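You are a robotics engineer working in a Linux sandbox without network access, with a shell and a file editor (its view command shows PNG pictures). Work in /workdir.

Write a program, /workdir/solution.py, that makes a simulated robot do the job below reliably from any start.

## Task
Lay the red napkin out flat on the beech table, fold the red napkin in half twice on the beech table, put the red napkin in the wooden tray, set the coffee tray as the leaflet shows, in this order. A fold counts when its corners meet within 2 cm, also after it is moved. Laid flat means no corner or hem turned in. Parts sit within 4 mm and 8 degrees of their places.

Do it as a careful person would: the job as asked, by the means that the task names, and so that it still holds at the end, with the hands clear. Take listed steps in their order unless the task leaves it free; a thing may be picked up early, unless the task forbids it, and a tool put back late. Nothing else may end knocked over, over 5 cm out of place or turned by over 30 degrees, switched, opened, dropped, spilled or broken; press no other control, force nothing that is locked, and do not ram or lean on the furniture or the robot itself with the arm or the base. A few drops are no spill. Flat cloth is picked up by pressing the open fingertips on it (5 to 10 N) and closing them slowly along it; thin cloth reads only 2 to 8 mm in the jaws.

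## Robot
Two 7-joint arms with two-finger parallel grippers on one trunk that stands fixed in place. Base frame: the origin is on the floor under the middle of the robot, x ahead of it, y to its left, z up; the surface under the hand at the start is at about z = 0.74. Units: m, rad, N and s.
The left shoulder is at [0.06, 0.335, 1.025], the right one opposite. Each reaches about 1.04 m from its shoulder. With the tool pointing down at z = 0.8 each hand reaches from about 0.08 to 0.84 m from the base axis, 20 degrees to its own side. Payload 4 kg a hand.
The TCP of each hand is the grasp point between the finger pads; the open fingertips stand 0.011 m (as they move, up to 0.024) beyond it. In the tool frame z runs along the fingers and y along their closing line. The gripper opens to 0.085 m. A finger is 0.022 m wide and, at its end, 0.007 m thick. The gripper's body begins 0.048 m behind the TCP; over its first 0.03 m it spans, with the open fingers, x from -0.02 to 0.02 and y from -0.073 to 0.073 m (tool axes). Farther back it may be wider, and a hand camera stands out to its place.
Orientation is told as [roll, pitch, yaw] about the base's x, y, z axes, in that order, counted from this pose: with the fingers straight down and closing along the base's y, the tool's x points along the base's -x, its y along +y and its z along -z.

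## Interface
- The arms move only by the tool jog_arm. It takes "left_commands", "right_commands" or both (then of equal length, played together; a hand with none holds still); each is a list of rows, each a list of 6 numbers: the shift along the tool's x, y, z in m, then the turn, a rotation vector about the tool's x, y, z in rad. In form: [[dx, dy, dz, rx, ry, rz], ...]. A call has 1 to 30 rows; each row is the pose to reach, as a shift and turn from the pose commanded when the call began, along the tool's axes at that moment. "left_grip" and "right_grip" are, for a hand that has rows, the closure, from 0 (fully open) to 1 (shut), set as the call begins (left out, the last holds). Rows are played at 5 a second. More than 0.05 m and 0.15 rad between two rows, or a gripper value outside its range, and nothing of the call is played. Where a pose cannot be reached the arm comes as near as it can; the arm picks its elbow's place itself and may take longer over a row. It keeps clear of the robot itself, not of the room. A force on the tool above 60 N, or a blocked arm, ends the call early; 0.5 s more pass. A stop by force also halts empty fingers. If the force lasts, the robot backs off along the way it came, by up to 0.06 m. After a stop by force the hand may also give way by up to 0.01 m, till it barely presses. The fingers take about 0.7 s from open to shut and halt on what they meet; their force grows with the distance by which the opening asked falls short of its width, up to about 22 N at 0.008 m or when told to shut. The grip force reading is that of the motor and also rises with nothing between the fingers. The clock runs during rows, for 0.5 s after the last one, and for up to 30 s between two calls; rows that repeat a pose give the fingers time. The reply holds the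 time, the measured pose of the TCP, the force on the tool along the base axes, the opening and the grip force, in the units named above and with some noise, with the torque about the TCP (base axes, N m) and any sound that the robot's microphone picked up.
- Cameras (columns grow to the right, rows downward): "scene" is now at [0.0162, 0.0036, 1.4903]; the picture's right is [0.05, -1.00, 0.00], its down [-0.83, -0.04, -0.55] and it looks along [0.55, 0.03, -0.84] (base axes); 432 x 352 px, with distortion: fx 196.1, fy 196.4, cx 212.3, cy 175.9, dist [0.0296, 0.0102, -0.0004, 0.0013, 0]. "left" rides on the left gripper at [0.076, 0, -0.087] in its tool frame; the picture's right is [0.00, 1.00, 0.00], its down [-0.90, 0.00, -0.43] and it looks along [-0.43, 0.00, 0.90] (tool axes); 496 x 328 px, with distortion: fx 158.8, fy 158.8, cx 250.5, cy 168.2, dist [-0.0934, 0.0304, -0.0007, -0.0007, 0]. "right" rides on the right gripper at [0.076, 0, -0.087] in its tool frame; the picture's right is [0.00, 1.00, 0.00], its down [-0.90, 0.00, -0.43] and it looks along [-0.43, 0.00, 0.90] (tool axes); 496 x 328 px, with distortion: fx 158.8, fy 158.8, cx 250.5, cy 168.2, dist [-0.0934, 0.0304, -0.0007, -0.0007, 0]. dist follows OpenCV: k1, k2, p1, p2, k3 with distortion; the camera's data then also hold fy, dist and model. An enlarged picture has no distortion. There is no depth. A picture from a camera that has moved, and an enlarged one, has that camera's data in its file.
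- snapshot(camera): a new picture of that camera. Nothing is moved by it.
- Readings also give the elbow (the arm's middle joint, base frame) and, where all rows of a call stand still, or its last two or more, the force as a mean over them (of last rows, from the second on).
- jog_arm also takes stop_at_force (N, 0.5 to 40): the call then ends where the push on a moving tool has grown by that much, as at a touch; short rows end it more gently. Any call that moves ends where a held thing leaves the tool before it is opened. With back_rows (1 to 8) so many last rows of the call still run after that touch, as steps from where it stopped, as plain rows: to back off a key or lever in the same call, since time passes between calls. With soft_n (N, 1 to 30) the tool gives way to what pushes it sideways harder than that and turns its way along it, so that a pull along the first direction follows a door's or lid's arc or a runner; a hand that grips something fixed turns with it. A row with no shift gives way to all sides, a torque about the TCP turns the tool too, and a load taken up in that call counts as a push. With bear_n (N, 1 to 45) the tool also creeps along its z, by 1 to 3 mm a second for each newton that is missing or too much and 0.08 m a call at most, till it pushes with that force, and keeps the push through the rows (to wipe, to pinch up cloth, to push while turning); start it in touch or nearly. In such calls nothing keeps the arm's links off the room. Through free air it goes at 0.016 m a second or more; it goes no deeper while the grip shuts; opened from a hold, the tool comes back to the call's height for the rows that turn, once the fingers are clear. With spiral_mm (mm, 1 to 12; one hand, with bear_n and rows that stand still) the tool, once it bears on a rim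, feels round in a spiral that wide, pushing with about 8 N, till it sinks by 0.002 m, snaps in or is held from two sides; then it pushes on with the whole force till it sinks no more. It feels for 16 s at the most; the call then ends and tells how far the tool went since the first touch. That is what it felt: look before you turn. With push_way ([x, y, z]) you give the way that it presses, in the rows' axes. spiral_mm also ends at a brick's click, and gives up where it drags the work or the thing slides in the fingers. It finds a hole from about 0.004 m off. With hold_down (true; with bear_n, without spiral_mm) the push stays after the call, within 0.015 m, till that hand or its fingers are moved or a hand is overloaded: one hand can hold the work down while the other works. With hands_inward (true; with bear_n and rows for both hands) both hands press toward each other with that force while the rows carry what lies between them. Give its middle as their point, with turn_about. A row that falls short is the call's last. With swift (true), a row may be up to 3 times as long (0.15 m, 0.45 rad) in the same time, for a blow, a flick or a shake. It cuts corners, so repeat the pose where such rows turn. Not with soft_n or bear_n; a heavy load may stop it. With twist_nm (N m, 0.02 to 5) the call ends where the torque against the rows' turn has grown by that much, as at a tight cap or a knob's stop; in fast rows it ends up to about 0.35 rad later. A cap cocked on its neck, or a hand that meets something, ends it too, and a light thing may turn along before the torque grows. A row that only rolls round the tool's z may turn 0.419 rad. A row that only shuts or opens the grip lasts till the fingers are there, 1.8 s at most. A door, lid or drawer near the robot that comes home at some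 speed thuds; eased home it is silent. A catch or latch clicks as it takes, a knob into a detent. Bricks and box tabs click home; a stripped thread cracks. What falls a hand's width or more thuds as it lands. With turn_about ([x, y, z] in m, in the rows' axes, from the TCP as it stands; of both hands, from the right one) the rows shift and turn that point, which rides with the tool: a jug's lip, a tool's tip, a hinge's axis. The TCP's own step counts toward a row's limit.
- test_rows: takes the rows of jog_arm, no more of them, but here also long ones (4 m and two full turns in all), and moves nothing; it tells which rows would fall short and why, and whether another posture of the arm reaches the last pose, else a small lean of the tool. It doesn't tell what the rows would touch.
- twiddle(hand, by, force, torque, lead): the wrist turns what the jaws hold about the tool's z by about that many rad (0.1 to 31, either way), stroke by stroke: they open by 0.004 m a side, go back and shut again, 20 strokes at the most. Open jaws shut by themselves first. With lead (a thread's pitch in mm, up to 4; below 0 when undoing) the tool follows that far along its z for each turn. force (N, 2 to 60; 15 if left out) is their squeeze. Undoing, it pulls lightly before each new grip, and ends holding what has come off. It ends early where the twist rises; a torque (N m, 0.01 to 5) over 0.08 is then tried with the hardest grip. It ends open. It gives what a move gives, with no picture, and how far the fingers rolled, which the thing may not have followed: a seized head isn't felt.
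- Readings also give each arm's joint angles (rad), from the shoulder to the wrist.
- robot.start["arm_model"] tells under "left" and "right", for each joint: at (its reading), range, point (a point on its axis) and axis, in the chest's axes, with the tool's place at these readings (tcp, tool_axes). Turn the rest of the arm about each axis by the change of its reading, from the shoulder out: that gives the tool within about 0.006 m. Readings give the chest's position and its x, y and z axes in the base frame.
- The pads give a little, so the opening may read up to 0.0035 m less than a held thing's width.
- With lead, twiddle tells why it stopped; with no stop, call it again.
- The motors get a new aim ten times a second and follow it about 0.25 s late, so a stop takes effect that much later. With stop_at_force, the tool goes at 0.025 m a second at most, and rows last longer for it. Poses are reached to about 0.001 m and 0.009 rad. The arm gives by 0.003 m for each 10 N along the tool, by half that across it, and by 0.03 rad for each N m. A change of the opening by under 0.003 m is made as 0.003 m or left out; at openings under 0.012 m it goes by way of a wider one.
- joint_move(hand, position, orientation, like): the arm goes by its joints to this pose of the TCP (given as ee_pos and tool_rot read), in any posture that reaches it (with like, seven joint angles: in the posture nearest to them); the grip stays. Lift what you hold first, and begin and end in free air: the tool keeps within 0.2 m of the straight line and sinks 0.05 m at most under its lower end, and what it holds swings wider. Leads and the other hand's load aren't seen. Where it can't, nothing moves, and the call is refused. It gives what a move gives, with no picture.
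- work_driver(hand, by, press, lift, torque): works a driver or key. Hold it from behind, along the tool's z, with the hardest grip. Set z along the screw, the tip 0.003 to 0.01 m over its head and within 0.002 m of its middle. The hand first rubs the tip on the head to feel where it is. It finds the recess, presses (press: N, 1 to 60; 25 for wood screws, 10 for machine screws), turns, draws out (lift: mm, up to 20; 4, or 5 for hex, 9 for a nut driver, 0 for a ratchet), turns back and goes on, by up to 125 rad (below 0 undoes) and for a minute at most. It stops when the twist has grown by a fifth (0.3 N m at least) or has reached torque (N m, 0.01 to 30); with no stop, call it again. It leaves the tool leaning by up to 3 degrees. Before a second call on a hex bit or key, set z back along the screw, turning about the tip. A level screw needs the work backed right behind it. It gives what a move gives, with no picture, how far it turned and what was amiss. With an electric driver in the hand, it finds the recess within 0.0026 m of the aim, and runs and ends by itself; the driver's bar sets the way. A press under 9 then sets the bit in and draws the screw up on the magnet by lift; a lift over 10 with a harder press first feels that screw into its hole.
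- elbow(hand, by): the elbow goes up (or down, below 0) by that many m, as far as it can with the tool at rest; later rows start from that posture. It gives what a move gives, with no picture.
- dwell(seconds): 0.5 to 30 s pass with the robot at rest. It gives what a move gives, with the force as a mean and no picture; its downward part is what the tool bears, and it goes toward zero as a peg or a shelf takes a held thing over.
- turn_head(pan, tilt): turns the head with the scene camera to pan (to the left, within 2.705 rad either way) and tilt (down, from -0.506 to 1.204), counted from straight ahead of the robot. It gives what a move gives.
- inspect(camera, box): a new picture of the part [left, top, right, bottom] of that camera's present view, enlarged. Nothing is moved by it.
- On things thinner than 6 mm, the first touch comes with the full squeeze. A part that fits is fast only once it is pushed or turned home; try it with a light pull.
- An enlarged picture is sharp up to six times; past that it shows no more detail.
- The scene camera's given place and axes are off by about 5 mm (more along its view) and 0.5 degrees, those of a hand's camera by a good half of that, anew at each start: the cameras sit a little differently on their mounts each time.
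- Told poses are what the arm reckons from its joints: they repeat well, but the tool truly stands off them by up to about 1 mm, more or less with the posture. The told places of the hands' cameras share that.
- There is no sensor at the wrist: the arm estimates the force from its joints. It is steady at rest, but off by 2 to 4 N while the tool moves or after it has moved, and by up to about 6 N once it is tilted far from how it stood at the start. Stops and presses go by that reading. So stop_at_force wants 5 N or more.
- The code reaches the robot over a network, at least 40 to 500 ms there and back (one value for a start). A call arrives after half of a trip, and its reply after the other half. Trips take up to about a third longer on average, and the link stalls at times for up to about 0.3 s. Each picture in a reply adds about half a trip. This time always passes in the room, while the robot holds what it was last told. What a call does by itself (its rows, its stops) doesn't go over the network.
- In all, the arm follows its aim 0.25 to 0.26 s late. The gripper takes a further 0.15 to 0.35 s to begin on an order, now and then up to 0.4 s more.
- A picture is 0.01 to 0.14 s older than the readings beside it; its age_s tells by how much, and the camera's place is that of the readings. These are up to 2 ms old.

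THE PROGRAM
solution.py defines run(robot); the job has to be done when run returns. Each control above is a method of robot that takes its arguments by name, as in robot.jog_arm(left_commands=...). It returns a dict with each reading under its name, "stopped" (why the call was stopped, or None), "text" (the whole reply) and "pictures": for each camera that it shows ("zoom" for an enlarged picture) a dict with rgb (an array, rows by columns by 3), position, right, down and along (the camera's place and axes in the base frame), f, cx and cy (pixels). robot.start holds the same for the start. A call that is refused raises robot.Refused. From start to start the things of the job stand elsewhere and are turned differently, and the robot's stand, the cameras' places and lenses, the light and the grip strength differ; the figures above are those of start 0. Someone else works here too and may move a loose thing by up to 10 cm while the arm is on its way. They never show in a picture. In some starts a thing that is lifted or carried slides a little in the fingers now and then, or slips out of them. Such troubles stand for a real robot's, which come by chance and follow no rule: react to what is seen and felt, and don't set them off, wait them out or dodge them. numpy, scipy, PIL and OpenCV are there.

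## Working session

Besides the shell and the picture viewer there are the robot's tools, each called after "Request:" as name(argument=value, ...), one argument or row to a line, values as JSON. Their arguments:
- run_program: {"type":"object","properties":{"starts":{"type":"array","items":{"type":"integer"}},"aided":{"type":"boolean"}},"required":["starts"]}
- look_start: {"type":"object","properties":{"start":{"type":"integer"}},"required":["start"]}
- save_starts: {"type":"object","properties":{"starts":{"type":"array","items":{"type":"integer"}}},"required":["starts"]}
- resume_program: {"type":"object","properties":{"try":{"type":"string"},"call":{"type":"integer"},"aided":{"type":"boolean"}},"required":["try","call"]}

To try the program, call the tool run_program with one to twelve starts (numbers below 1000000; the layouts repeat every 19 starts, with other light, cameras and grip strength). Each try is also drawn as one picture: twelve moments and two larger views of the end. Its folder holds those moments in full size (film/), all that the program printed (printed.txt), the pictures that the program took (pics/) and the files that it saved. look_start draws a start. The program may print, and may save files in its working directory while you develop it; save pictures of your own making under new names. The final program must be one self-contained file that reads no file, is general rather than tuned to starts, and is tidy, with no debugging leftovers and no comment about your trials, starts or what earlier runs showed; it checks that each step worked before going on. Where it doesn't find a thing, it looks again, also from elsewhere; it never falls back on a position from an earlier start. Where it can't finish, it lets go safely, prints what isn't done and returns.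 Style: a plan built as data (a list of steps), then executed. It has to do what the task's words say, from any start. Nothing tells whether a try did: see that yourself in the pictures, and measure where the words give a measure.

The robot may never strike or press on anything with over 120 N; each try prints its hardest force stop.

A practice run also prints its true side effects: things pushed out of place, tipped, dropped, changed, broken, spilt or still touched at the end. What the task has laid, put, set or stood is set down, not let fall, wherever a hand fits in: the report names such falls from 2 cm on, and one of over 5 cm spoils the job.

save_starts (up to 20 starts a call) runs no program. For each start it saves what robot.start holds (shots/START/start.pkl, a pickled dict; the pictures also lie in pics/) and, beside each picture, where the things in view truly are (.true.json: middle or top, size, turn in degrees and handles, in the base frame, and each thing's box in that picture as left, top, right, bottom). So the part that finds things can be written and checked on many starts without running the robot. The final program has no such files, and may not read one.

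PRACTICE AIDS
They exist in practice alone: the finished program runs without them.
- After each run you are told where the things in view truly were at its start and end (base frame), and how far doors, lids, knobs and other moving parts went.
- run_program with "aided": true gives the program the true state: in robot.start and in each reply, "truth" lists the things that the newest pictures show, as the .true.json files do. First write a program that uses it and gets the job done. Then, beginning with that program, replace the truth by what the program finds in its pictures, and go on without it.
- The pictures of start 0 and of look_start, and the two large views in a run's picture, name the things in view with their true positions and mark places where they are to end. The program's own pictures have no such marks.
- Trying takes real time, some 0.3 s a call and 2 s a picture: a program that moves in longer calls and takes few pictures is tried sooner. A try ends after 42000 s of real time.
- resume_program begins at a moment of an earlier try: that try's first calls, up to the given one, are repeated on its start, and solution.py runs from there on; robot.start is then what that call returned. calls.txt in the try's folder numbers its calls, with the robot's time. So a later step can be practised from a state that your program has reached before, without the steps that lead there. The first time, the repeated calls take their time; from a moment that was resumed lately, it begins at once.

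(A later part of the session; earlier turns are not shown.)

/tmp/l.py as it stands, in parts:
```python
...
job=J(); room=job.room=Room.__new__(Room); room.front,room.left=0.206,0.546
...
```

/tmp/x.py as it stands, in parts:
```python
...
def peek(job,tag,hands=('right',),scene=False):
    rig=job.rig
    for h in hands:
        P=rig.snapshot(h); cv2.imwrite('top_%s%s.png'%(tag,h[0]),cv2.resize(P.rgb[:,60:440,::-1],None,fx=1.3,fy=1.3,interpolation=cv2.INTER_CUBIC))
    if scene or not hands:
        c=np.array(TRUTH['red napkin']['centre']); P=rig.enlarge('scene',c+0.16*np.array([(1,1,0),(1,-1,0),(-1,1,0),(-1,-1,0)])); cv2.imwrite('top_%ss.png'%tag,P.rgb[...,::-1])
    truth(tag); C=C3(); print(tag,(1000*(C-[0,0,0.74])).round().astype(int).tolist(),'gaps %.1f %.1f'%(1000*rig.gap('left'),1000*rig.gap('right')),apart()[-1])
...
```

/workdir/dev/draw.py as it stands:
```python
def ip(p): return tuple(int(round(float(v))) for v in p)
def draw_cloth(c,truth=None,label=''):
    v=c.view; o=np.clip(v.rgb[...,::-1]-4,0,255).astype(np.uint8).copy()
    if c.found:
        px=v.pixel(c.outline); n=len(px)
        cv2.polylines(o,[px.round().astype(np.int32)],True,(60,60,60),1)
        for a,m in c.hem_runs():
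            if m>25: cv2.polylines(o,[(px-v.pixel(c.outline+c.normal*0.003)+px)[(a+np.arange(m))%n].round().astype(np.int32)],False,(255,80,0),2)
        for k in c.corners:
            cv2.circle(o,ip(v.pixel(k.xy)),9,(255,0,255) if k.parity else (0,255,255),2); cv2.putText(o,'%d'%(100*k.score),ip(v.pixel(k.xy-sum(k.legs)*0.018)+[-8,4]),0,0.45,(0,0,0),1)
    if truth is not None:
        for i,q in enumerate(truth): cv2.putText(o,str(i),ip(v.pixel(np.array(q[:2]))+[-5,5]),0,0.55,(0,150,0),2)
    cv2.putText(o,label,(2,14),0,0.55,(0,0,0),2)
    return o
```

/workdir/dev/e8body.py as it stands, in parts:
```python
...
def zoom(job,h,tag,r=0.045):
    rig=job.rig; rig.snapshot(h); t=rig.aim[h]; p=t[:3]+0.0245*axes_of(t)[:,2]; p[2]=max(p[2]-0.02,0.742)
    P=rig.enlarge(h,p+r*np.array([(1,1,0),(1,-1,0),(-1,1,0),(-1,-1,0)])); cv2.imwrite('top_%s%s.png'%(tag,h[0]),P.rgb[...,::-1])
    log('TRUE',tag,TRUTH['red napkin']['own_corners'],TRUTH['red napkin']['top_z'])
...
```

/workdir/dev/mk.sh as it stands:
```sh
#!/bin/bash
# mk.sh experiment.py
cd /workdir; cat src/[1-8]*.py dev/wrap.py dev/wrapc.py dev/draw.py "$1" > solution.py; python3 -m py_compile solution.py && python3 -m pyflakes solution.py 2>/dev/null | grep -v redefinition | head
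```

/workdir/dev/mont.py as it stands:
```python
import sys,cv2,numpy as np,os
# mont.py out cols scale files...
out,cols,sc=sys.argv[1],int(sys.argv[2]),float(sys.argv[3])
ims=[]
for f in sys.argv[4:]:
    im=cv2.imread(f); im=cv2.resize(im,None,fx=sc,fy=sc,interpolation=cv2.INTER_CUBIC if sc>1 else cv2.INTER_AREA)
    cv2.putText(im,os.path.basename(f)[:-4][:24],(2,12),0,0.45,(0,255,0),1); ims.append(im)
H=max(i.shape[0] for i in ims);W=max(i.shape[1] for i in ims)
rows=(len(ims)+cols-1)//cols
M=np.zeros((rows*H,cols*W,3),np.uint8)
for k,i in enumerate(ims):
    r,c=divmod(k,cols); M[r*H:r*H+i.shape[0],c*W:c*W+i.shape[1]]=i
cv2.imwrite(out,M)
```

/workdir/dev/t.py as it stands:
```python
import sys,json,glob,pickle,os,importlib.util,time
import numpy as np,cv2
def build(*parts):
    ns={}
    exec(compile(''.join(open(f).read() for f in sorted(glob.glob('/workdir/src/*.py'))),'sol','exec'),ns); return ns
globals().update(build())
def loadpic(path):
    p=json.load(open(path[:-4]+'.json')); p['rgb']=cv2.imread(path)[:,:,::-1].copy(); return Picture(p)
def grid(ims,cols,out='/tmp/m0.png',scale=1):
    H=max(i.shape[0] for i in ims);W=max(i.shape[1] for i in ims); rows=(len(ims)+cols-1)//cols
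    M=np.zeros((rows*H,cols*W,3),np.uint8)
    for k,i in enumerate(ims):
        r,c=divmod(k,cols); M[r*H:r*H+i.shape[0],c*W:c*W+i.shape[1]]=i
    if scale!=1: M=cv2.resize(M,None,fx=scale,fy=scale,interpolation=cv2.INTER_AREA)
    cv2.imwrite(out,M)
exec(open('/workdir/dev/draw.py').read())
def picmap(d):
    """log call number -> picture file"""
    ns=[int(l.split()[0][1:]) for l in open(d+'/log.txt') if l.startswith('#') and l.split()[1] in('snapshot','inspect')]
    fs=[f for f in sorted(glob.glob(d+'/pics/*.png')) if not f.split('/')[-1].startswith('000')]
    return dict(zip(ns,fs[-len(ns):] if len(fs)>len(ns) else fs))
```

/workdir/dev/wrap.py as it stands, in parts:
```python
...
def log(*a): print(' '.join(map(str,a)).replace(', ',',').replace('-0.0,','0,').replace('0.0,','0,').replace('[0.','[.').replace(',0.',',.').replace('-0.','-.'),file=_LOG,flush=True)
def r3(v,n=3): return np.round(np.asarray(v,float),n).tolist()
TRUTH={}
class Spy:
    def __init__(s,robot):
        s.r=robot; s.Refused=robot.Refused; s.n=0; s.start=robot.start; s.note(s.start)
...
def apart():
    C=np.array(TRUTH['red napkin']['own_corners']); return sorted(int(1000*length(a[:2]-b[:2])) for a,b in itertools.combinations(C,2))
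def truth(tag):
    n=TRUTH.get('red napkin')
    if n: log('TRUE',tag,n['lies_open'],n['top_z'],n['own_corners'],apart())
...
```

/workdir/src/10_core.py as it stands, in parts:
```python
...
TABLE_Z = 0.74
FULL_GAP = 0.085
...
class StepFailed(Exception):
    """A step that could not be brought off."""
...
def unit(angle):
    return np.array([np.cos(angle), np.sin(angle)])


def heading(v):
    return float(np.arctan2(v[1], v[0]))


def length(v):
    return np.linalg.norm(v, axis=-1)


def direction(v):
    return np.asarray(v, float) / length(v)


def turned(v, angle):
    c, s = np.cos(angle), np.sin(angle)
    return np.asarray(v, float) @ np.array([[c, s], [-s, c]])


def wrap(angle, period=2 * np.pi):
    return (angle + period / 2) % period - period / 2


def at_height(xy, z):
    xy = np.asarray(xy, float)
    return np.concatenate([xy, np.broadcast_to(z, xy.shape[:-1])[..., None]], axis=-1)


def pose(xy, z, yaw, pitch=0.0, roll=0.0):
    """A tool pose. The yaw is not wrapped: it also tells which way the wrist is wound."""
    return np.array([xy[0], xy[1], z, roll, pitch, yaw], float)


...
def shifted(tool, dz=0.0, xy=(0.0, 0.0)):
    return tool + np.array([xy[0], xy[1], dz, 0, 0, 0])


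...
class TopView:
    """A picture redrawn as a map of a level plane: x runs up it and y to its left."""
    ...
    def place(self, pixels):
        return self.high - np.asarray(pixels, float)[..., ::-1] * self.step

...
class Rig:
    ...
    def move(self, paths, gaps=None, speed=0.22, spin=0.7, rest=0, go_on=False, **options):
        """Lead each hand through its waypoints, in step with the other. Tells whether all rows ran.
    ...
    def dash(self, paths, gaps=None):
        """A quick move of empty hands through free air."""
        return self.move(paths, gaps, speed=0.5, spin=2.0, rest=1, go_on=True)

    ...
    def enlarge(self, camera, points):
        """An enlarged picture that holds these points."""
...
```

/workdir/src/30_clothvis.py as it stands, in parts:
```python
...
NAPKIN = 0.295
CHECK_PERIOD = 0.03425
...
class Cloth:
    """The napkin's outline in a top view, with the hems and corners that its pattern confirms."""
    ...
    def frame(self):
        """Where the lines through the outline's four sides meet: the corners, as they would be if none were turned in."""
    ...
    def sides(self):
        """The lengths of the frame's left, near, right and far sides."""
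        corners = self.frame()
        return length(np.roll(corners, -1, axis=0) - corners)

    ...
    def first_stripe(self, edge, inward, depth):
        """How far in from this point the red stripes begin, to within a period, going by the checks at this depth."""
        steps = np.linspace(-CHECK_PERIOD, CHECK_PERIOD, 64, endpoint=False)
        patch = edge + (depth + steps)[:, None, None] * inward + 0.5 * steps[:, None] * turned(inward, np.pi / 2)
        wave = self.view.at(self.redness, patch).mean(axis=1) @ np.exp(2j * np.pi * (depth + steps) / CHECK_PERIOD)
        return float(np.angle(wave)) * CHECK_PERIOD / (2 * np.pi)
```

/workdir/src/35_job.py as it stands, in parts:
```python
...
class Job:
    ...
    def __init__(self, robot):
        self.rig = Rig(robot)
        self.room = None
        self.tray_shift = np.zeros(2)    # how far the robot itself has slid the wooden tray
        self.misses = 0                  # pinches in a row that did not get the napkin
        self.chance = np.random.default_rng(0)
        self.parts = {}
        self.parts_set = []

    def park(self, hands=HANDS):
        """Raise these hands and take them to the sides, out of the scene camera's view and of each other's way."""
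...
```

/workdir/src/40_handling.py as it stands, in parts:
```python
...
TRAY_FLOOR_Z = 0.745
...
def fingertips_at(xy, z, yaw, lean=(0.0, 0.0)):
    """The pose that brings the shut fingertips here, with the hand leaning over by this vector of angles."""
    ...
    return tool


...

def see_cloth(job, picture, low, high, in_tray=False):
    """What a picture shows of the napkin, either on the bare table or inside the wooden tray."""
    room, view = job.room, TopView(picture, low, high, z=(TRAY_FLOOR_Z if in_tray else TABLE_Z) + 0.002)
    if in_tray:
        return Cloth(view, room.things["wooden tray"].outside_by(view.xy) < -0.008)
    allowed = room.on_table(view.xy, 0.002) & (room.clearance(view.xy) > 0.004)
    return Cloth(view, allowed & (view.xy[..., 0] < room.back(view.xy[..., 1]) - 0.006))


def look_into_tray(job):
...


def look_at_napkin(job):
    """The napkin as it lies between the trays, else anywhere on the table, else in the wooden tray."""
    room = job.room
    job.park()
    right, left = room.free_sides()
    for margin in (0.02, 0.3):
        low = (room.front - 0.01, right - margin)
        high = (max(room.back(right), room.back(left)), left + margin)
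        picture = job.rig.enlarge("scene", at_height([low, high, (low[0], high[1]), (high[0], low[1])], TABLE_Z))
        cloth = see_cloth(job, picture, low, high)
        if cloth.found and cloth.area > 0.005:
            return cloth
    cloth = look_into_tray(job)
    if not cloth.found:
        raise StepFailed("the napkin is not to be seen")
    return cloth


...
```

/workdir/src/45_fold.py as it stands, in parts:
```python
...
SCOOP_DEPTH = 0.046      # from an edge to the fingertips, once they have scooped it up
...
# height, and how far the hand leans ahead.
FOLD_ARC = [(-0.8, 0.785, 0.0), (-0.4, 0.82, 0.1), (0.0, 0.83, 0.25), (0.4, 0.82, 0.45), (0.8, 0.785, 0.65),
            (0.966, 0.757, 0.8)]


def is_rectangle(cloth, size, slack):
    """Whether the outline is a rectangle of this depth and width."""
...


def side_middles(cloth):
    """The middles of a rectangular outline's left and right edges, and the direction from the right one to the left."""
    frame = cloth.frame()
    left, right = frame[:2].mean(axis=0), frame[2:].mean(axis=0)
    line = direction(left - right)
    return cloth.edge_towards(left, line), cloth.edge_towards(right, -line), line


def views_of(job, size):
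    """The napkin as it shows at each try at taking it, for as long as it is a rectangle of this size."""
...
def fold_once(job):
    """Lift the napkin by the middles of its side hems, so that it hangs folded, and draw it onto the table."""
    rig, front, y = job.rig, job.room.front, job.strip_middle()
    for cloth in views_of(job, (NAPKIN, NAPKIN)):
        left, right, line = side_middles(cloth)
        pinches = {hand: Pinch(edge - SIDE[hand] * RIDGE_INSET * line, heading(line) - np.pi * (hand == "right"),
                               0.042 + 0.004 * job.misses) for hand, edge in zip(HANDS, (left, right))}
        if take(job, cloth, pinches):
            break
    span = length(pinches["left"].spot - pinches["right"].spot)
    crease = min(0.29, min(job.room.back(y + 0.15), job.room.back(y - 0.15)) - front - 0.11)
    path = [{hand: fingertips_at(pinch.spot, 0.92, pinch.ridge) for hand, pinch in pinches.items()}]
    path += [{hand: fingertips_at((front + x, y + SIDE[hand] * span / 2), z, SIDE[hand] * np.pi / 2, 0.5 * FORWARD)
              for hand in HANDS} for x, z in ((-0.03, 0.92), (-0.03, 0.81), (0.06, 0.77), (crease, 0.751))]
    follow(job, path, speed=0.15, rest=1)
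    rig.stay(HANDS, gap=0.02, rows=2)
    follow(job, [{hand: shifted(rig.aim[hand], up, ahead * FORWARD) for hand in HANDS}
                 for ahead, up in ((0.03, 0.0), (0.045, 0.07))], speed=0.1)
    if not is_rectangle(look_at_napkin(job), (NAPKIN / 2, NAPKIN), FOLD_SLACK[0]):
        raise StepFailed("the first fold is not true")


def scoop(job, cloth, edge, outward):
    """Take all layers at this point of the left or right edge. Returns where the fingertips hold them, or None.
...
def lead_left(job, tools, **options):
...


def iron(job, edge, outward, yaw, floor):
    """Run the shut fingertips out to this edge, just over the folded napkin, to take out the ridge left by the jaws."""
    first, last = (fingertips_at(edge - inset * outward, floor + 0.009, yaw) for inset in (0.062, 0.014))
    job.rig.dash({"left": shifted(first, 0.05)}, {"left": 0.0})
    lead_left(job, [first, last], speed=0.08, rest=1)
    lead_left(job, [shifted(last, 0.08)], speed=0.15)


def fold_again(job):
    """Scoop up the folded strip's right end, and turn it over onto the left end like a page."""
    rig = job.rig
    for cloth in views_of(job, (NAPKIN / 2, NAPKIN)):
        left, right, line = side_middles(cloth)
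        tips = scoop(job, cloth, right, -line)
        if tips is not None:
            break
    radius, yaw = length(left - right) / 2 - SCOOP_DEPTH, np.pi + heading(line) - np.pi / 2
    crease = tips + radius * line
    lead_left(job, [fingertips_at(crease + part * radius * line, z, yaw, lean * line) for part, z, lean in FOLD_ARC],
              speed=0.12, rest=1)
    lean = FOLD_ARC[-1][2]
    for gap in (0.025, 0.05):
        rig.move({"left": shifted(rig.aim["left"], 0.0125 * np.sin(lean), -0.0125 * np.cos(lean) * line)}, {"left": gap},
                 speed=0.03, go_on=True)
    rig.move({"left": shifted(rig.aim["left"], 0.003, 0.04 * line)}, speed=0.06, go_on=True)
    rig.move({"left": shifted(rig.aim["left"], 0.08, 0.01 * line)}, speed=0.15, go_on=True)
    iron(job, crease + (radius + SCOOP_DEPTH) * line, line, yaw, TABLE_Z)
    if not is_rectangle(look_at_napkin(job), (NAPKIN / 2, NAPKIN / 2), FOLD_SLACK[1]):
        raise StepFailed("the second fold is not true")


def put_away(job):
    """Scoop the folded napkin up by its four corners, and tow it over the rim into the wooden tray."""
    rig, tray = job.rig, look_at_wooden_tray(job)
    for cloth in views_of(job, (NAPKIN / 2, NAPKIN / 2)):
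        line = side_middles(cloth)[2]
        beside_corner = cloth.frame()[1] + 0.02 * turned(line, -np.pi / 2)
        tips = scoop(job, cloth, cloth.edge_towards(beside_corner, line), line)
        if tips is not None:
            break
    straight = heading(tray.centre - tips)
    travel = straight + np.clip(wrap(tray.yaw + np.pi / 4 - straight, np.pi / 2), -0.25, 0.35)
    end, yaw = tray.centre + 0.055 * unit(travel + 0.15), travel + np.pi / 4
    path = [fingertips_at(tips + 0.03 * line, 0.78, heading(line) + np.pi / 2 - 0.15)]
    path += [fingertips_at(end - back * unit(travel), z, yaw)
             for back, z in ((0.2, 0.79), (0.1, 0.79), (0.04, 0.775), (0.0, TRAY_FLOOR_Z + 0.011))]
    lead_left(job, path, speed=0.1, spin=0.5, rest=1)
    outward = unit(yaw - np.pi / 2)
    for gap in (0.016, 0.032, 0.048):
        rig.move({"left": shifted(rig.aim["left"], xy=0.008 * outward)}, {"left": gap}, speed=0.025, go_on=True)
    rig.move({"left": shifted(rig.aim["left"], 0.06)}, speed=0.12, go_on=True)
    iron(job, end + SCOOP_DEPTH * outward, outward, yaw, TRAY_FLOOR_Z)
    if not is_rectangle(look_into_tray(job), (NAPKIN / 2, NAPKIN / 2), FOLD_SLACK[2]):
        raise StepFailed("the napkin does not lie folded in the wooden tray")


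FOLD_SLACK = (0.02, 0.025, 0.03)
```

```bash
cd /workdir; python3 - <<'EOF'
p='src/30_clothvis.py'; s=open(p).read()
s+='''
    def corner_stripes(self, number):
        """How far from this corner of the frame the red stripes begin, along each of its two sides."""
        corner, after, _, before = np.roll(self.frame(), -number, axis=0)
        legs = direction(after - corner), direction(before - corner)
        return np.array([self.first_stripe(corner + 0.04 * across, along, 0.04) for along, across in (legs, legs[::-1])])
'''
open(p,'w').write(s)
p='src/35_job.py'; s=open(p).read()
s=s.replace("""        self.chance =""","""        self.top_stripes = None          # where the stripes begin at the corner that the folds bring to the top
        self.chance =""")
open(p,'w').write(s)
p='src/45_fold.py'; s=open(p).read()
s=s.replace('''FOLD_ARC = [(-0.8, 0.785, 0.0), (-0.4, 0.82, 0.1), (0.0, 0.83, 0.25), (0.4, 0.82, 0.45), (0.8, 0.785, 0.65),
            (0.966, 0.757, 0.8)]
''','''FOLD_ARC = [(-1.0, 0.775, 0.0), (-0.75, 0.812, 0.0), (-0.4, 0.832, 0.1), (0.0, 0.838, 0.25), (0.4, 0.828, 0.45),
            (0.8, 0.79, 0.65), (1.0, 0.758, 0.85)]
PAGE_DEPTH = 0.103       # from the hem to where the turned half lies smooth while the jaws still hold it
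''')
s=s.replace('''def side_middles(cloth):''','''def shortfall(stripes_now, stripes_before):
    """How far the top layer's hem lies inside the outline, going by how far its stripes have moved in."""
    return wrap(stripes_now - stripes_before - 0.01, CHECK_PERIOD) + 0.01


def corners_meet(job, cloth, where):
    """Whether the napkin lies folded in four, with the top layer reaching the outline's corner nearest to this place."""
    if not is_rectangle(cloth, (NAPKIN / 2, NAPKIN / 2), 0.014):
        return False
    return length(shortfall(cloth.corner_stripes(np.argmin(length(cloth.frame() - where))), job.top_stripes)) < 0.015


def side_middles(cloth):''')
s=s.replace('''    span = length(pinches["left"].spot - pinches["right"].spot)
''','''    job.top_stripes = cloth.corner_stripes(3)
    span = length(pinches["left"].spot - pinches["right"].spot)
''')
s=s.replace("(NAPKIN / 2, NAPKIN), FOLD_SLACK[0])","(NAPKIN / 2, NAPKIN), 0.011)")
a=s.index("def fold_again(job):"); b=s.index("def put_away(job):")
s=s[:a]+'''def draw_page_home(job, crease, line, first_stripe):
    """Watch the turned half's stripes from above, and draw it on till its hem will come to lie on the hem below."""
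    rig = job.rig
    rig.dash({"right": pose(crease - 0.016 * line, 1.03, heading(line) - np.pi)}, {"right": FULL_GAP})
    low, high = crease - (0.13, 0.06), crease + (0.13, 0.22)
    for _ in range(3):
        cloth = see_cloth(job, rig.enlarge("right", level_corners(low, high)), low, high)
        if not cloth.found:
            break
        edge = crease + line * np.percentile((cloth.outline - crease) @ line, 95)
        short = shortfall(cloth.first_stripe(edge, -line, PAGE_DEPTH), first_stripe)
        if short < 0.003:
            break
        rig.move({"left": shifted(rig.aim["left"], xy=short * line)}, speed=0.05, rest=1, go_on=True)
    job.park(["right"])


def fold_again(job):
    """Scoop up the folded strip's right end, and turn it over onto the left end like a page."""
    rig = job.rig
    for cloth in views_of(job, (NAPKIN / 2, NAPKIN)):
        left, right, line = side_middles(cloth)
        tips = scoop(job, cloth, right, -line)
        if tips is not None:
            break
    radius, yaw = length(left - right) / 2 - SCOOP_DEPTH, np.pi + heading(line) - np.pi / 2
    crease = tips + radius * line
    lead_left(job, [fingertips_at(crease + part * radius * line, z, yaw, lean * line) for part, z, lean in FOLD_ARC],
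              speed=0.12, rest=1)
    draw_page_home(job, crease, line, cloth.first_stripe(right, line, PAGE_DEPTH))
    lean = FOLD_ARC[-1][2]
    for gap in (0.025, 0.05):
        rig.move({"left": shifted(rig.aim["left"], 0.0125 * np.sin(lean), -0.0125 * np.cos(lean) * line)}, {"left": gap},
                 speed=0.03, go_on=True)
    rig.move({"left": shifted(rig.aim["left"], 0.003, 0.04 * line)}, speed=0.06, go_on=True)
    rig.move({"left": shifted(rig.aim["left"], 0.08, 0.01 * line)}, speed=0.15, go_on=True)
    hem, nearer = crease + (radius + SCOOP_DEPTH) * line, turned(line, np.pi / 2)
    for aside in (0.0, 0.055):
        iron(job, hem + aside * nearer, line, yaw, TABLE_Z)
    if not corners_meet(job, look_at_napkin(job), hem + NAPKIN / 4 * nearer):
        raise StepFailed("the second fold is not true")


'''+s[b:]
s=s.replace("if not is_rectangle(look_into_tray(job), (NAPKIN / 2, NAPKIN / 2), FOLD_SLACK[2]):","if not corners_meet(job, look_into_tray(job), end + SCOOP_DEPTH * outward):")
s=s.replace("\n\nFOLD_SLACK = (0.02, 0.025, 0.03)\n","")
s=s.replace("floor + 0.009, yaw","floor + 0.008, yaw")
open(p,'w').write(s)
p='src/40_handling.py'; s=open(p).read()
s=s.replace('''def see_cloth(job''','''def level_corners(low, high):
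    return at_height([low, high, (low[0], high[1]), (high[0], low[1])], TABLE_Z)


def see_cloth(job''')
s=s.replace('''        picture = job.rig.enlarge("scene", at_height([low, high, (low[0], high[1]), (high[0], low[1])], TABLE_Z))
        cloth = see_cloth(job, picture, low, high)
''','''        cloth = see_cloth(job, job.rig.enlarge("scene", level_corners(low, high)), low, high)
''')
open(p,'w').write(s)
p='dev/wrap.py'; s=open(p).read()
s+='''_shortfall=shortfall
def shortfall(a,b):
    o=_shortfall(a,b); log('SHORT',r3(1000*o,1)); return o
_home=draw_page_home
def draw_page_home(job,*a):
    _home(job,*a); truth('page')
'''
open(p,'w').write(s)
EOF
tail -c 300 src/45_fold.py; grep -n "LOOK" runs/017_start33/log.txt | cut -c1-200; ls runs/016_start33/pics | tail -12; grep -E "LOOK|TRUE|STEP" runs/016_start33/log.txt | tail -12 | cut -c1-220
```

```text
move({"left": shifted(rig.aim["left"], 0.06)}, speed=0.12, go_on=True)
    iron(job, end + SCOOP_DEPTH * outward, outward, yaw, TRAY_FLOOR_Z)
    if not corners_meet(job, look_into_tray(job), end + SCOOP_DEPTH * outward):
        raise StepFailed("the napkin does not lie folded in the wooden tray")
5:LOOK 01 call 3 t 121.6 area 0.979 hem 0.95 sides [.289,.29,.29,.289] bulge 0.003 corners [([.526,.149],.95,1),([.236,.142],.96,0),([.241,-.15],.96,1),([.533,-.142],.94,0)]
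22:LOOK 02 call 14 t 141.7 area 0.504 hem 0.96 sides [.144,.292,.145,.291] bulge 0.006 corners [([.427,.147],.92,0),([.281,.148],.92,0),([.285,-.146],.88,1),([.431,-.146],.92,1)]
188_left.json
188_left.png
189_right.json
189_right.png
201_zoom.json
201_zoom.png
203_left.json
203_left.png
204_right.json
204_right.png
218_zoom.json
218_zoom.png
LOOK 10 call 114 t 198.9 area 0.413 hem 0.36 sides [.174,.236,.113,.25] bulge 0.024 corners []
TRUE 10 0.44 0.779 [[.5,-.135,.76],[.536,-.099,.769],[.424,.043,.741],[.523,.132,.757]] [50,133,180,193,231,267]
LOOK 11 call 128 t 228.0 area 0.364 hem 0.61 sides [.203,.158,.104,.205] bulge 0.025 corners [([.319,-.002],.76,0)]
TRUE 11 0.38 0.785 [[.494,-.025,.757],[.501,-.12,.748],[.333,.021,.741],[.489,.099,.752]] [95,124,167,174,219,219]
LOOK 12 call 142 t 252.8 area 0.233 hem 0.40 sides [.061,.234,.075,.226] bulge 0.050 corners [([.505,.105],.79,0),([.436,.025],.78,1)]
TRUE 12 0.24 0.786 [[.516,-.072,.759],[.506,-.143,.745],[.539,.101,.741],[.45,.029,.741]] [71,114,120,174,180,246]
LOOK 13 call 154 t 278.2 area 0.366 hem 0.47 sides [.309,.108,.287,.032] bulge 0.048 corners []
TRUE 13 0.37 0.779 [[.213,-.015,.747],[.289,.027,.741],[.515,.004,.741],[.343,.033,.741]] [54,86,138,174,227,302]
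LOOK 14 call 168 t 308.5 area 0.375 hem 0.26 sides [.148,.235,.09,.3] bulge 0.020 corners [([.399,.089],.89,1),([.425,-.147],.72,0)]
TRUE 14 0.39 0.775 [[.412,-.129,.741],[.397,-.083,.748],[.51,.126,.742],[.423,.09,.741]] [48,94,174,219,237,273]
LOOK 15 call 183 t 342.4 area 0.333 hem 0.46 sides [.161,.235,.096,.29] bulge 0.049 corners [([.525,.15],.87,0),([.464,.149],.86,1)]
TRUE 15 0.34 0.768 [[.429,-.127,.748],[.451,-.027,.754],[.381,.107,.741],[.463,.147,.741]] [91,102,151,174,238,276]
```

```bash
cd /workdir; cat > /tmp/a.py <<'EOF'
exec(open('/workdir/dev/t.py').read())
import glob
def C(f,lo=(0.21,-0.19),hi=(0.56,0.23),z=0.742):
    v=TopView(loadpic(f),lo,hi,z=z); return Cloth(v,np.ones(v.seen.shape,bool))
f=picmap('/workdir/runs/017_start33')[3]; c=C(f); top=c.corner_stripes(3); print(f,c.sides(),[c.corner_stripes(k).round(4) for k in range(4)])
for f in sorted(glob.glob('/workdir/runs/027_start33/pics/*zoom.png'))[-1:]+sorted(glob.glob('/workdir/runs/026_start33/pics/*zoom.png'))[-1:]+sorted(glob.glob('/workdir/runs/023_start33/pics/*zoom.png'))[-6:-4]+sorted(glob.glob('/workdir/runs/020_start33/pics/*zoom.png'))[:1]:
    c=C(f); print(f[-30:],c.sides().round(3),(1000*shortfall(c.corner_stripes(1),top)).round(1))
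EOF
python3 /tmp/a.py
```

```text
/workdir/runs/017_start33/pics/093_zoom.png [0.2879357  0.29176284 0.29216976 0.29316526] [array([-0.016,  0.005]), array([0.0062, 0.0041]), array([ 0.0053, -0.0158]), array([-0.0146, -0.015 ])]
/027_start33/pics/151_zoom.png [0.151 0.151 0.147 0.146] [5.6 0.8]
/026_start33/pics/150_zoom.png [0.146 0.16  0.149 0.154] [22.7 22. ]
/023_start33/pics/133_zoom.png [0.146 0.151 0.148 0.151] [22.3  2. ]
/023_start33/pics/137_zoom.png [0.146 0.15  0.149 0.151] [22.3  2. ]
/020_start33/pics/133_zoom.png [0.146 0.145 0.148 0.148] [ 8.  10.4]
```

```bash
cd /workdir; cat > dev/x1.py <<'EOF'
def body(job):
    job.top_stripes=np.array([-0.0146,-0.015])
    for f in (fold_again,put_away):
        try: f(job)
        except StepFailed as e: print(e)
        print(apart())
EOF
cat dev/x0.py dev/x1.py > /tmp/x.py; dev/mk.sh /tmp/x.py
```

```text
(no output)
```

Request:
resume_program(
  try="017_start33",
  call=85,
  aided=true,
)

```text
start 33: the program ran to its end; ended at 219 s after 54 calls; force stops 0; side effects: guest basket was pushed out of place; picture: runs/028_start33/film.png
truly, at the start (base frame, m): red napkin middle [0.363, -0.114, 0.758], its own corners [[0.373, -0.104, 0.741], [0.487, -0.116, 0.742], [0.338, -0.164, 0.773], [0.219, -0.091, 0.741]], 27% lying open; beech table top [0.6, -0.07, 0.74], turned -90.0 degrees; wooden tray inside top [0.376, 0.291, 0.745], turned -103.0 degrees; copper coffee tray middle [0.303, -0.367, 0.745], turned -84.0 degrees; coffee saucer middle [0.543, -0.323, 0.754], turned -75.0 degrees; small water tumbler middle [0.443, -0.32, 0.78], turned -75.0 degrees; brass sweet dish middle [0.468, -0.398, 0.757], turned -75.0 degrees; lemon cologne bottle middle [0.502,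 -0.451, 0.784], turned -75.0 degrees; guest cup middle [0.618, -0.442, 0.772], turned -17.0 degrees; domed dish lid middle [0.498, -0.513, 0.767], turned -75.0 degrees; crockery tray middle [0.526, -0.402, 0.744], turned -75.0 degrees; coffee tray leaflet middle [0.737, -0.135, 0.873], turned -81.0 degrees; wooden tray middle [0.376, 0.291, 0.754], turned -103.0 degrees
truly, at the end (base frame, m): red napkin middle [0.39, 0.379, 0.749], its own corners [[0.443, 0.473, 0.756], [0.426, 0.464, 0.746], [0.416, 0.455, 0.746], [0.422, 0.455, 0.746]], 28% lying open; beech table top [0.6, -0.07, 0.74], turned -90.0 degrees; wooden tray inside top [0.375, 0.388, 0.745], turned -103.0 degrees; copper coffee tray middle [0.303, -0.367, 0.745], turned -84.0 degrees; coffee saucer middle [0.543, -0.323, 0.754], turned -75.0 degrees; small water tumbler middle [0.443, -0.32, 0.78], turned -75.0 degrees; brass sweet dish middle [0.468, -0.398, 0.757], turned -75.0 degrees; lemon cologne bottle middle [0.502, -0.451, 0.784], turned -75.0 degrees; guest cup middle [0.618, -0.442, 0.772], turned -17.0 degrees; domed dish lid middle [0.498, -0.513, 0.767], turned -75.0 degrees; crockery tray middle [0.526, -0.402, 0.744], turned -75.0 degrees; wooden tray middle [0.375, 0.388, 0.754], turned -103.0 degrees
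[1, 2, 2, 8, 9, 10]
the napkin does not lie folded in the wooden tray
[6, 9, 13, 19, 27, 32]
```

```bash
cd /workdir; cut -c1-200 runs/028_start33/log.txt | sed 's/ q\[[^]]*\]//g' | grep -vE "^#[0-9]+ (snap|insp)"; python3 dev/mont.py /tmp/m.png 4 0.8 runs/028_start33/top_*.png
```

```text
START 1798691247.9484265
#2 jog_ 4 {'swift': True} t 143.3  L [.42,.4,1.03] [0,0,1.57] F[-1.0,2.0,1.0] gap 0.0201 R [.421,-.42,1.03] [-.01,0,-1.57] F[0,2.0,1.0] gap 0.0201 q[-1.2,.5,-1.4,1.7,.5,1.4
#3 join 0 {'hand': 'left','position': [.42,.4,1.05],'orientation': [0,0,1.5707963267948966]} t 146.6  L [.42,.4,1.05] [0,0,1.57] F[-1.0,0,1.0] gap 0.0201
LOOK 01 call 4 t 146.6 area 0.508 hem 0.96 sides [.15,.294,.148,.294] bulge 0.004 blunt [1,3,2,0] corners [([.428,.147],.94,0),([.281,.148],.87,0),([.285,-.147],.87,1),([.432,-.146],.93,1)]
TRUE 01 0.52 0.751 [[.286,-.15,.741],[.286,-.15,.743],[.283,.146,.742],[.283,.145,.741]] [0,1,295,295,296,296]
TAKE {'left': ('fold',[.356,-.128],181,.054)}
#5 jog_ 10 {'swift': True,'left_grip': 0.36} t 150.8  L [.357,-.13,.865] [-.06,0,-3.12] F[-1.0,-1.0,1.0] gap 0.0541
  like 0.98
NEAR True {'left': [-2.0,-3.0]}
#7 jog_ 5 {} t 152.5  L [.356,-.133,.768] [-.06,0,-3.12] F[0,-1.0,3.0] gap 0.0541
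#8 jog_ 4 {'bear_n': 7} t 153.9  L [.356,-.133,.763] [-.06,0,-3.12] F[0,-1.0,2.0] gap 0.0541
#9 jog_ 3 {'bear_n': 7,'left_grip': 0.58} t 155.1  L [.356,-.124,.764] [-.06,0,-3.12] F[-2.0,-2.0,5.0] gap 0.0363
#10 jog_ 3 {'bear_n': 7,'left_grip': 0.79} t 156.2  L [.356,-.117,.765] [-.05,0,-3.12] F[-1.0,-4.0,7.0] gap 0.0185
#11 jog_ 3 {'bear_n': 7,'left_grip': 1.0} t 157.9  L [.356,-.107,.765] [-.06,0,-3.12] F[-2.0,-3.0,6.0] gap 0.0036
#12 jog_ 16 {} t 161.8  L [.35,.119,.77] [.85,0,-3.13] F[0,3.0,3.0] gap 0.0033
#13 jog_ 6 {'swift': True,'right_grip': 0.0} t 163.9  R [.354,-.018,1.029] [0,0,-1.56] F[1.0,1.0,.0] gap 0.0851
SHORT 16.5
#16 jog_ 3 {} t 165.2  L [.35,.135,.771] [.85,0,-3.13] F[-1.0,0,2.0] gap 0.0033
SHORT 3.8
#18 jog_ 2 {} t 166.3  L [.35,.139,.771] [.85,0,-3.13] F[-1.0,0,2.0] gap 0.0033
SHORT -1.1
#20 jog_ 7 {'swift': True} t 168.7  R [.42,-.42,1.03] [0,0,-1.57] F[-2.0,1.0,1.0] gap 0.0851
TRUE page 0.24 0.774 [[.291,.097,.773],[.294,.099,.773],[.283,.153,.742],[.283,.151,.741]] [2,3,53,54,55,56]
#21 jog_ 3 {'left_grip': 0.71} t 169.9  L [.35,.131,.78] [.85,0,-3.13] F[-1.0,1.0,2.0] gap 0.0251
#22 jog_ 3 {'left_grip': 0.41} t 171.0  L [.35,.122,.79] [.85,0,-3.13] F[1.0,2.0,.0] gap 0.0505
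#23 jog_ 4 {} t 172.4  L [.35,.163,.793] [.85,0,-3.13] F[-1.0,-3.0,2.0] gap 0.0505
#24 jog_ 3 {} t 173.5  L [.35,.172,.873] [.84,0,-3.13] F[-2.0,2.0,1.0] gap 0.0505
#25 jog_ 4 {'swift': True,'left_grip': 1.0} t 176.0  L [.351,.085,.819] [0,0,-3.13] F[-2.0,-1.0,3.0] gap 0.0
#26 jog_ 8 {} t 178.2  L [.35,.132,.769] [0,0,-3.13] F[-1.0,0,1.0] gap 0.0
#27 jog_ 3 {} t 179.7  L [.35,.132,.849] [0,0,-3.13] F[1.0,1.0,-1.0] gap 0.0
#28 jog_ 2 {'swift': True,'left_grip': 1.0} t 180.6  L [.295,.084,.819] [0,0,-3.13] F[0,1.0,1.0] gap 0.0
#29 jog_ 7 {} t 182.6  L [.296,.129,.773] [0,0,-3.13] F[-1.0,-1.0,-.0] gap 0.0
#30 jog_ 3 {} t 183.9  L [.295,.13,.853] [0,0,-3.13] F[0,1.0,2.0] gap 0.0
#31 jog_ 8 {'swift': True} t 187.3  L [.42,.4,1.029] [0,0,1.57] F[0,1.0,1.0] gap 0.0
LOOK 02 call 32 t 187.3 area 0.253 hem 0.30 sides [.148,.151,.147,.143] bulge 0.007 blunt [3,3,4,-4] corners []
TRUE 02 0.27 0.756 [[.281,.15,.75],[.283,.16,.745],[.283,.152,.743],[.283,.151,.741]] [1,2,2,8,9,10]
SHORT [5.4,.4]
#33 jog_ 2 {'swift': True} t 188.6  L [.375,.448,1.059] [0,0,1.57] F[0,2.0,2.0] gap 0.0
#35 jog_ 4 {'swift': True} t 190.4  L [.42,.4,1.029] [0,0,1.57] F[1.0,2.0,.0] gap 0.0
LOOK 03 call 36 t 190.4 area 0.253 hem 0.30 sides [.149,.15,.147,.144] bulge 0.007 blunt [3,3,3,-3] corners []
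TRUE 03 0.27 0.756 [[.281,.15,.75],[.283,.16,.745],[.283,.152,.743],[.283,.151,.741]] [1,2,2,8,9,10]
TAKE {'left': ('fold',[.299,.143],178,.054)}
#37 jog_ 9 {'swift': True,'left_grip': 0.36} t 193.8  L [.299,.144,.866] [.06,0,3.12] F[2.0,0,1.0] gap 0.0545
  like 0.97
NEAR True {'left': [-3.0,-3.0]}
#39 jog_ 5 {} t 195.4  L [.296,.141,.768] [.06,0,3.12] F[-1.0,2.0,2.0] gap 0.0545
#40 jog_ 4 {'bear_n': 7} t 196.8  L [.296,.141,.763] [.07,0,3.12] F[0,1.0,1.0] gap 0.0545
#41 jog_ 3 {'bear_n': 7,'left_grip': 0.58} t 198.7  L [.296,.132,.765] [.07,0,3.12] F[0,-1.0,4.0] gap 0.0271
#42 jog_ 3 {'bear_n': 7,'left_grip': 0.79} t 199.9  L [.296,.123,.766] [.07,0,3.12] F[0,2.0,9.0] gap 0.0165
#43 jog_ 3 {'bear_n': 7,'left_grip': 1.0} t 201.0  L [.296,.113,.768] [.07,0,3.12] F[-1.0,-2.0,7.0] gap 0.0033
#44 jog_ 28 {} t 207.2  L [.396,.439,.779] [0,0,1.82] F[0,-2.0,1.0] gap 0.0033
#45 jog_ 2 {'left_grip': 0.81} t 208.1  L [.404,.441,.779] [0,-.01,1.82] F[-2.0,2.0,1.0] gap 0.0158
#46 jog_ 2 {'left_grip': 0.62} t 209.6  L [.412,.443,.779] [0,-.01,1.82] F[-2.0,1.0,.0] gap 0.032
#47 jog_ 2 {'left_grip': 0.44} t 210.6  L [.42,.445,.779] [0,0,1.82] F[0,0,1.0] gap 0.0479
#48 jog_ 3 {} t 211.9  L [.42,.445,.839] [0,-.01,1.82] F[0,0,.0] gap 0.0479
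#49 jog_ 2 {'swift': True,'left_grip': 1.0} t 213.3  L [.381,.435,.826] [0,0,1.82] F[-2.0,0,-.0] gap 0.0
#50 jog_ 8 {} t 215.5  L [.427,.447,.776] [0,0,1.82] F[-1.0,-2.0,2.0] gap 0.0
#51 jog_ 3 {} t 217.4  L [.428,.448,.855] [0,0,1.82] F[-2.0,1.0,1.0] gap 0.0
#52 jog_ 4 {'swift': True} t 218.9  L [.376,.448,1.057] [0,0,1.57] F[1.0,1.0,.0] gap 0.0
INTO 04 call 54 t 218.9 area 0.278 hem 0.57 sides [.163,.155,.154,.152] bulge 0.015 blunt [4,5,6,13] corners [([.444,.478],.9,0)]
TRUE 04 0.28 0.765 [[.443,.473,.756],[.426,.464,.746],[.416,.455,.746],[.422,.455,.746]] [6,9,13,19,27,32]
END 1798692129.8693557
```

View /tmp/m.png

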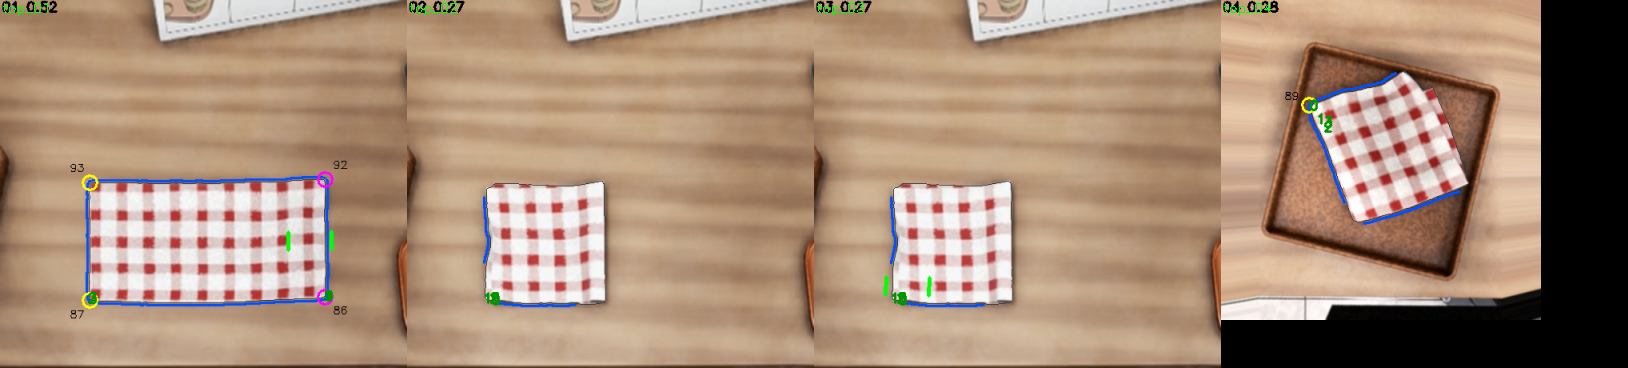

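```bash
cd /workdir; python3 dev/mont.py /tmp/m2.png 2 1.0 $(ls runs/028_start33/pics/*zoom.png | tail -1) $(ls runs/023_start33/pics/*zoom.png | tail -1)
```

```text
(no output)
```

```bash
cd /workdir; cat runs/021_start33/printed.txt | cut -c1-200; sed -n '126,130p' runs/028_start33/calls.txt; cat > dev/x1.py <<'EOF'
def body(job):
    rig=job.rig; h='left'; rig.aim[h][5]=3.12
    peek(job,'A',(h,))
    tray=job.room.things['wooden tray']; tray.centre=np.array([0.375,0.388]); line=unit(np.pi/2-0.02); tips=np.array([0.296,0.113])
    straight = heading(tray.centre - tips)
    travel = straight + np.clip(wrap(tray.yaw + np.pi / 4 - straight, np.pi / 2), -0.25, 0.35)
    end, yaw = tray.centre + 0.055 * unit(travel + 0.15), travel + np.pi / 4
    path = [fingertips_at(tips + 0.03 * line, 0.78, heading(line) + np.pi / 2 - 0.15)]
    path += [fingertips_at(end - back * unit(travel), z, yaw)
             for back, z in ((0.2, 0.79), (0.1, 0.79), (0.04, 0.775), (0.0, TRAY_FLOOR_Z + 0.011))]
    lead_left(job, path[:2], speed=0.1, spin=0.5, rest=1); peek(job,'B',(h,))
    lead_left(job, path[2:], speed=0.1, spin=0.5, rest=1); peek(job,'C',(h,))
    outward = unit(yaw - np.pi / 2)
    for gap in (0.016, 0.032, 0.048):
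        rig.move({"left": shifted(rig.aim["left"], xy=0.008 * outward)}, {"left": gap}, speed=0.025, go_on=True)
    peek(job,'D',(h,))
    rig.move({"left": shifted(rig.aim["left"], 0.06)}, speed=0.12, go_on=True); peek(job,'E',(h,))
    iron(job, end + SCOOP_DEPTH * outward, outward, yaw, TRAY_FLOOR_Z); peek(job,'F',(h,))
EOF
cat dev/x0.py dev/x1.py > /tmp/x.py; dev/mk.sh /tmp/x.py
```

```text
T1 [[291, 107, 12], [288, 107, 4], [285, 106, 6], [284, 107, 0]] gaps 6.3 20.1 7
path [0.306, 0.104] [0.385, 0.246] [0.371, 0.446]
T2 [[375, 257, 58], [373, 259, 50], [371, 261, 52], [369, 262, 44]] gaps 5.0 20.1 7
T3 [[368, 356, 58], [366, 358, 50], [363, 360, 52], [362, 362, 44]] gaps 5.0 20.1 8
T4 [[361, 456, 24], [359, 458, 16], [357, 460, 18], [355, 461, 10]] gaps 5.0 20.1 7
T5 [[381, 481, 9], [380, 485, 6], [371, 478, 9], [372, 481, 6]] gaps 54.1 20.1 11
T6 [[381, 481, 9], [380, 485, 6], [371, 478, 9], [372, 481, 6]] gaps 54.1 20.1 11
126 198.7 s jog_arm
127 199.9 s jog_arm
128 201.0 s jog_arm
129 207.2 s jog_arm
130 208.1 s jog_arm
```

Request:
resume_program(
  try="028_start33",
  call=128,
  aided=true,
)

```text
start 33: the program ran to its end; ended at 220 s after 16 calls; force stops 0; side effects: guest basket was pushed out of place; picture: runs/029_start33/film.png
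truly, at the start (base frame, m): red napkin middle [0.363, -0.114, 0.758], its own corners [[0.373, -0.104, 0.741], [0.487, -0.116, 0.742], [0.338, -0.164, 0.773], [0.219, -0.091, 0.741]], 27% lying open; beech table top [0.6, -0.07, 0.74], turned -90.0 degrees; wooden tray inside top [0.376, 0.291, 0.745], turned -103.0 degrees; copper coffee tray middle [0.303, -0.367, 0.745], turned -84.0 degrees; coffee saucer middle [0.543, -0.323, 0.754], turned -75.0 degrees; small water tumbler middle [0.443, -0.32, 0.78], turned -75.0 degrees; brass sweet dish middle [0.468, -0.398, 0.757], turned -75.0 degrees; lemon cologne bottle middle [0.502, -0.451, 0.784], turned -75.0 degrees; guest cup middle [0.618, -0.442, 0.772], turned -17.0 degrees; domed dish lid middle [0.498, -0.513, 0.767], turned -75.0 degrees; crockery tray middle [0.526, -0.402, 0.744], turned -75.0 degrees; coffee tray leaflet middle [0.737, -0.135, 0.873], turned -81.0 degrees; wooden tray middle [0.376, 0.291, 0.754], turned -103.0 degrees
truly, at the end (base frame, m): red napkin middle [0.389, 0.377, 0.749], its own corners [[0.441, 0.471, 0.746], [0.419, 0.461, 0.746], [0.415, 0.453, 0.746], [0.42, 0.453, 0.746]], 28% lying open; beech table top [0.6, -0.07, 0.74], turned -90.0 degrees; wooden tray inside top [0.375, 0.388, 0.745], turned -103.0 degrees; copper coffee tray middle [0.303, -0.367, 0.745], turned -84.0 degrees; coffee saucer middle [0.543, -0.323, 0.754], turned -75.0 degrees; small water tumbler middle [0.443, -0.32, 0.78], turned -75.0 degrees; brass sweet dish middle [0.468, -0.398, 0.757], turned -75.0 degrees; lemon cologne bottle middle [0.502, -0.451, 0.784], turned -75.0 degrees; guest cup middle [0.618, -0.442, 0.772], turned -17.0 degrees; domed dish lid middle [0.498, -0.513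, 0.767], turned -75.0 degrees; wooden tray middle [0.375, 0.388, 0.754], turned -103.0 degrees; crockery tray middle [0.526, -0.402, 0.744], turned -75.0 degrees
A [[278, 114, 38], [284, 113, 9], [290, 124, 1], [289, 117, 2]] gaps 3.3 85.1 15
B [[289, 285, 83], [292, 277, 54], [301, 273, 38], [299, 276, 45]] gaps 2.6 85.1 16
C [[391, 457, 50], [395, 449, 20], [395, 443, 5], [402, 446, 13]] gaps 3.3 85.1 15
D [[424, 468, 20], [417, 460, 6], [395, 447, 6], [406, 449, 10]] gaps 47.9 85.1 35
E [[424, 468, 20], [417, 460, 6], [395, 447, 6], [406, 449, 10]] gaps 47.9 85.1 35
F [[441, 471, 6], [419, 461, 6], [415, 453, 6], [420, 453, 6]] gaps 0.0 85.1 31
```

```bash
cd /workdir; python3 dev/mont.py /tmp/m.png 3 1.0 runs/029_start33/top_*.png
```

```text
(no output)
```

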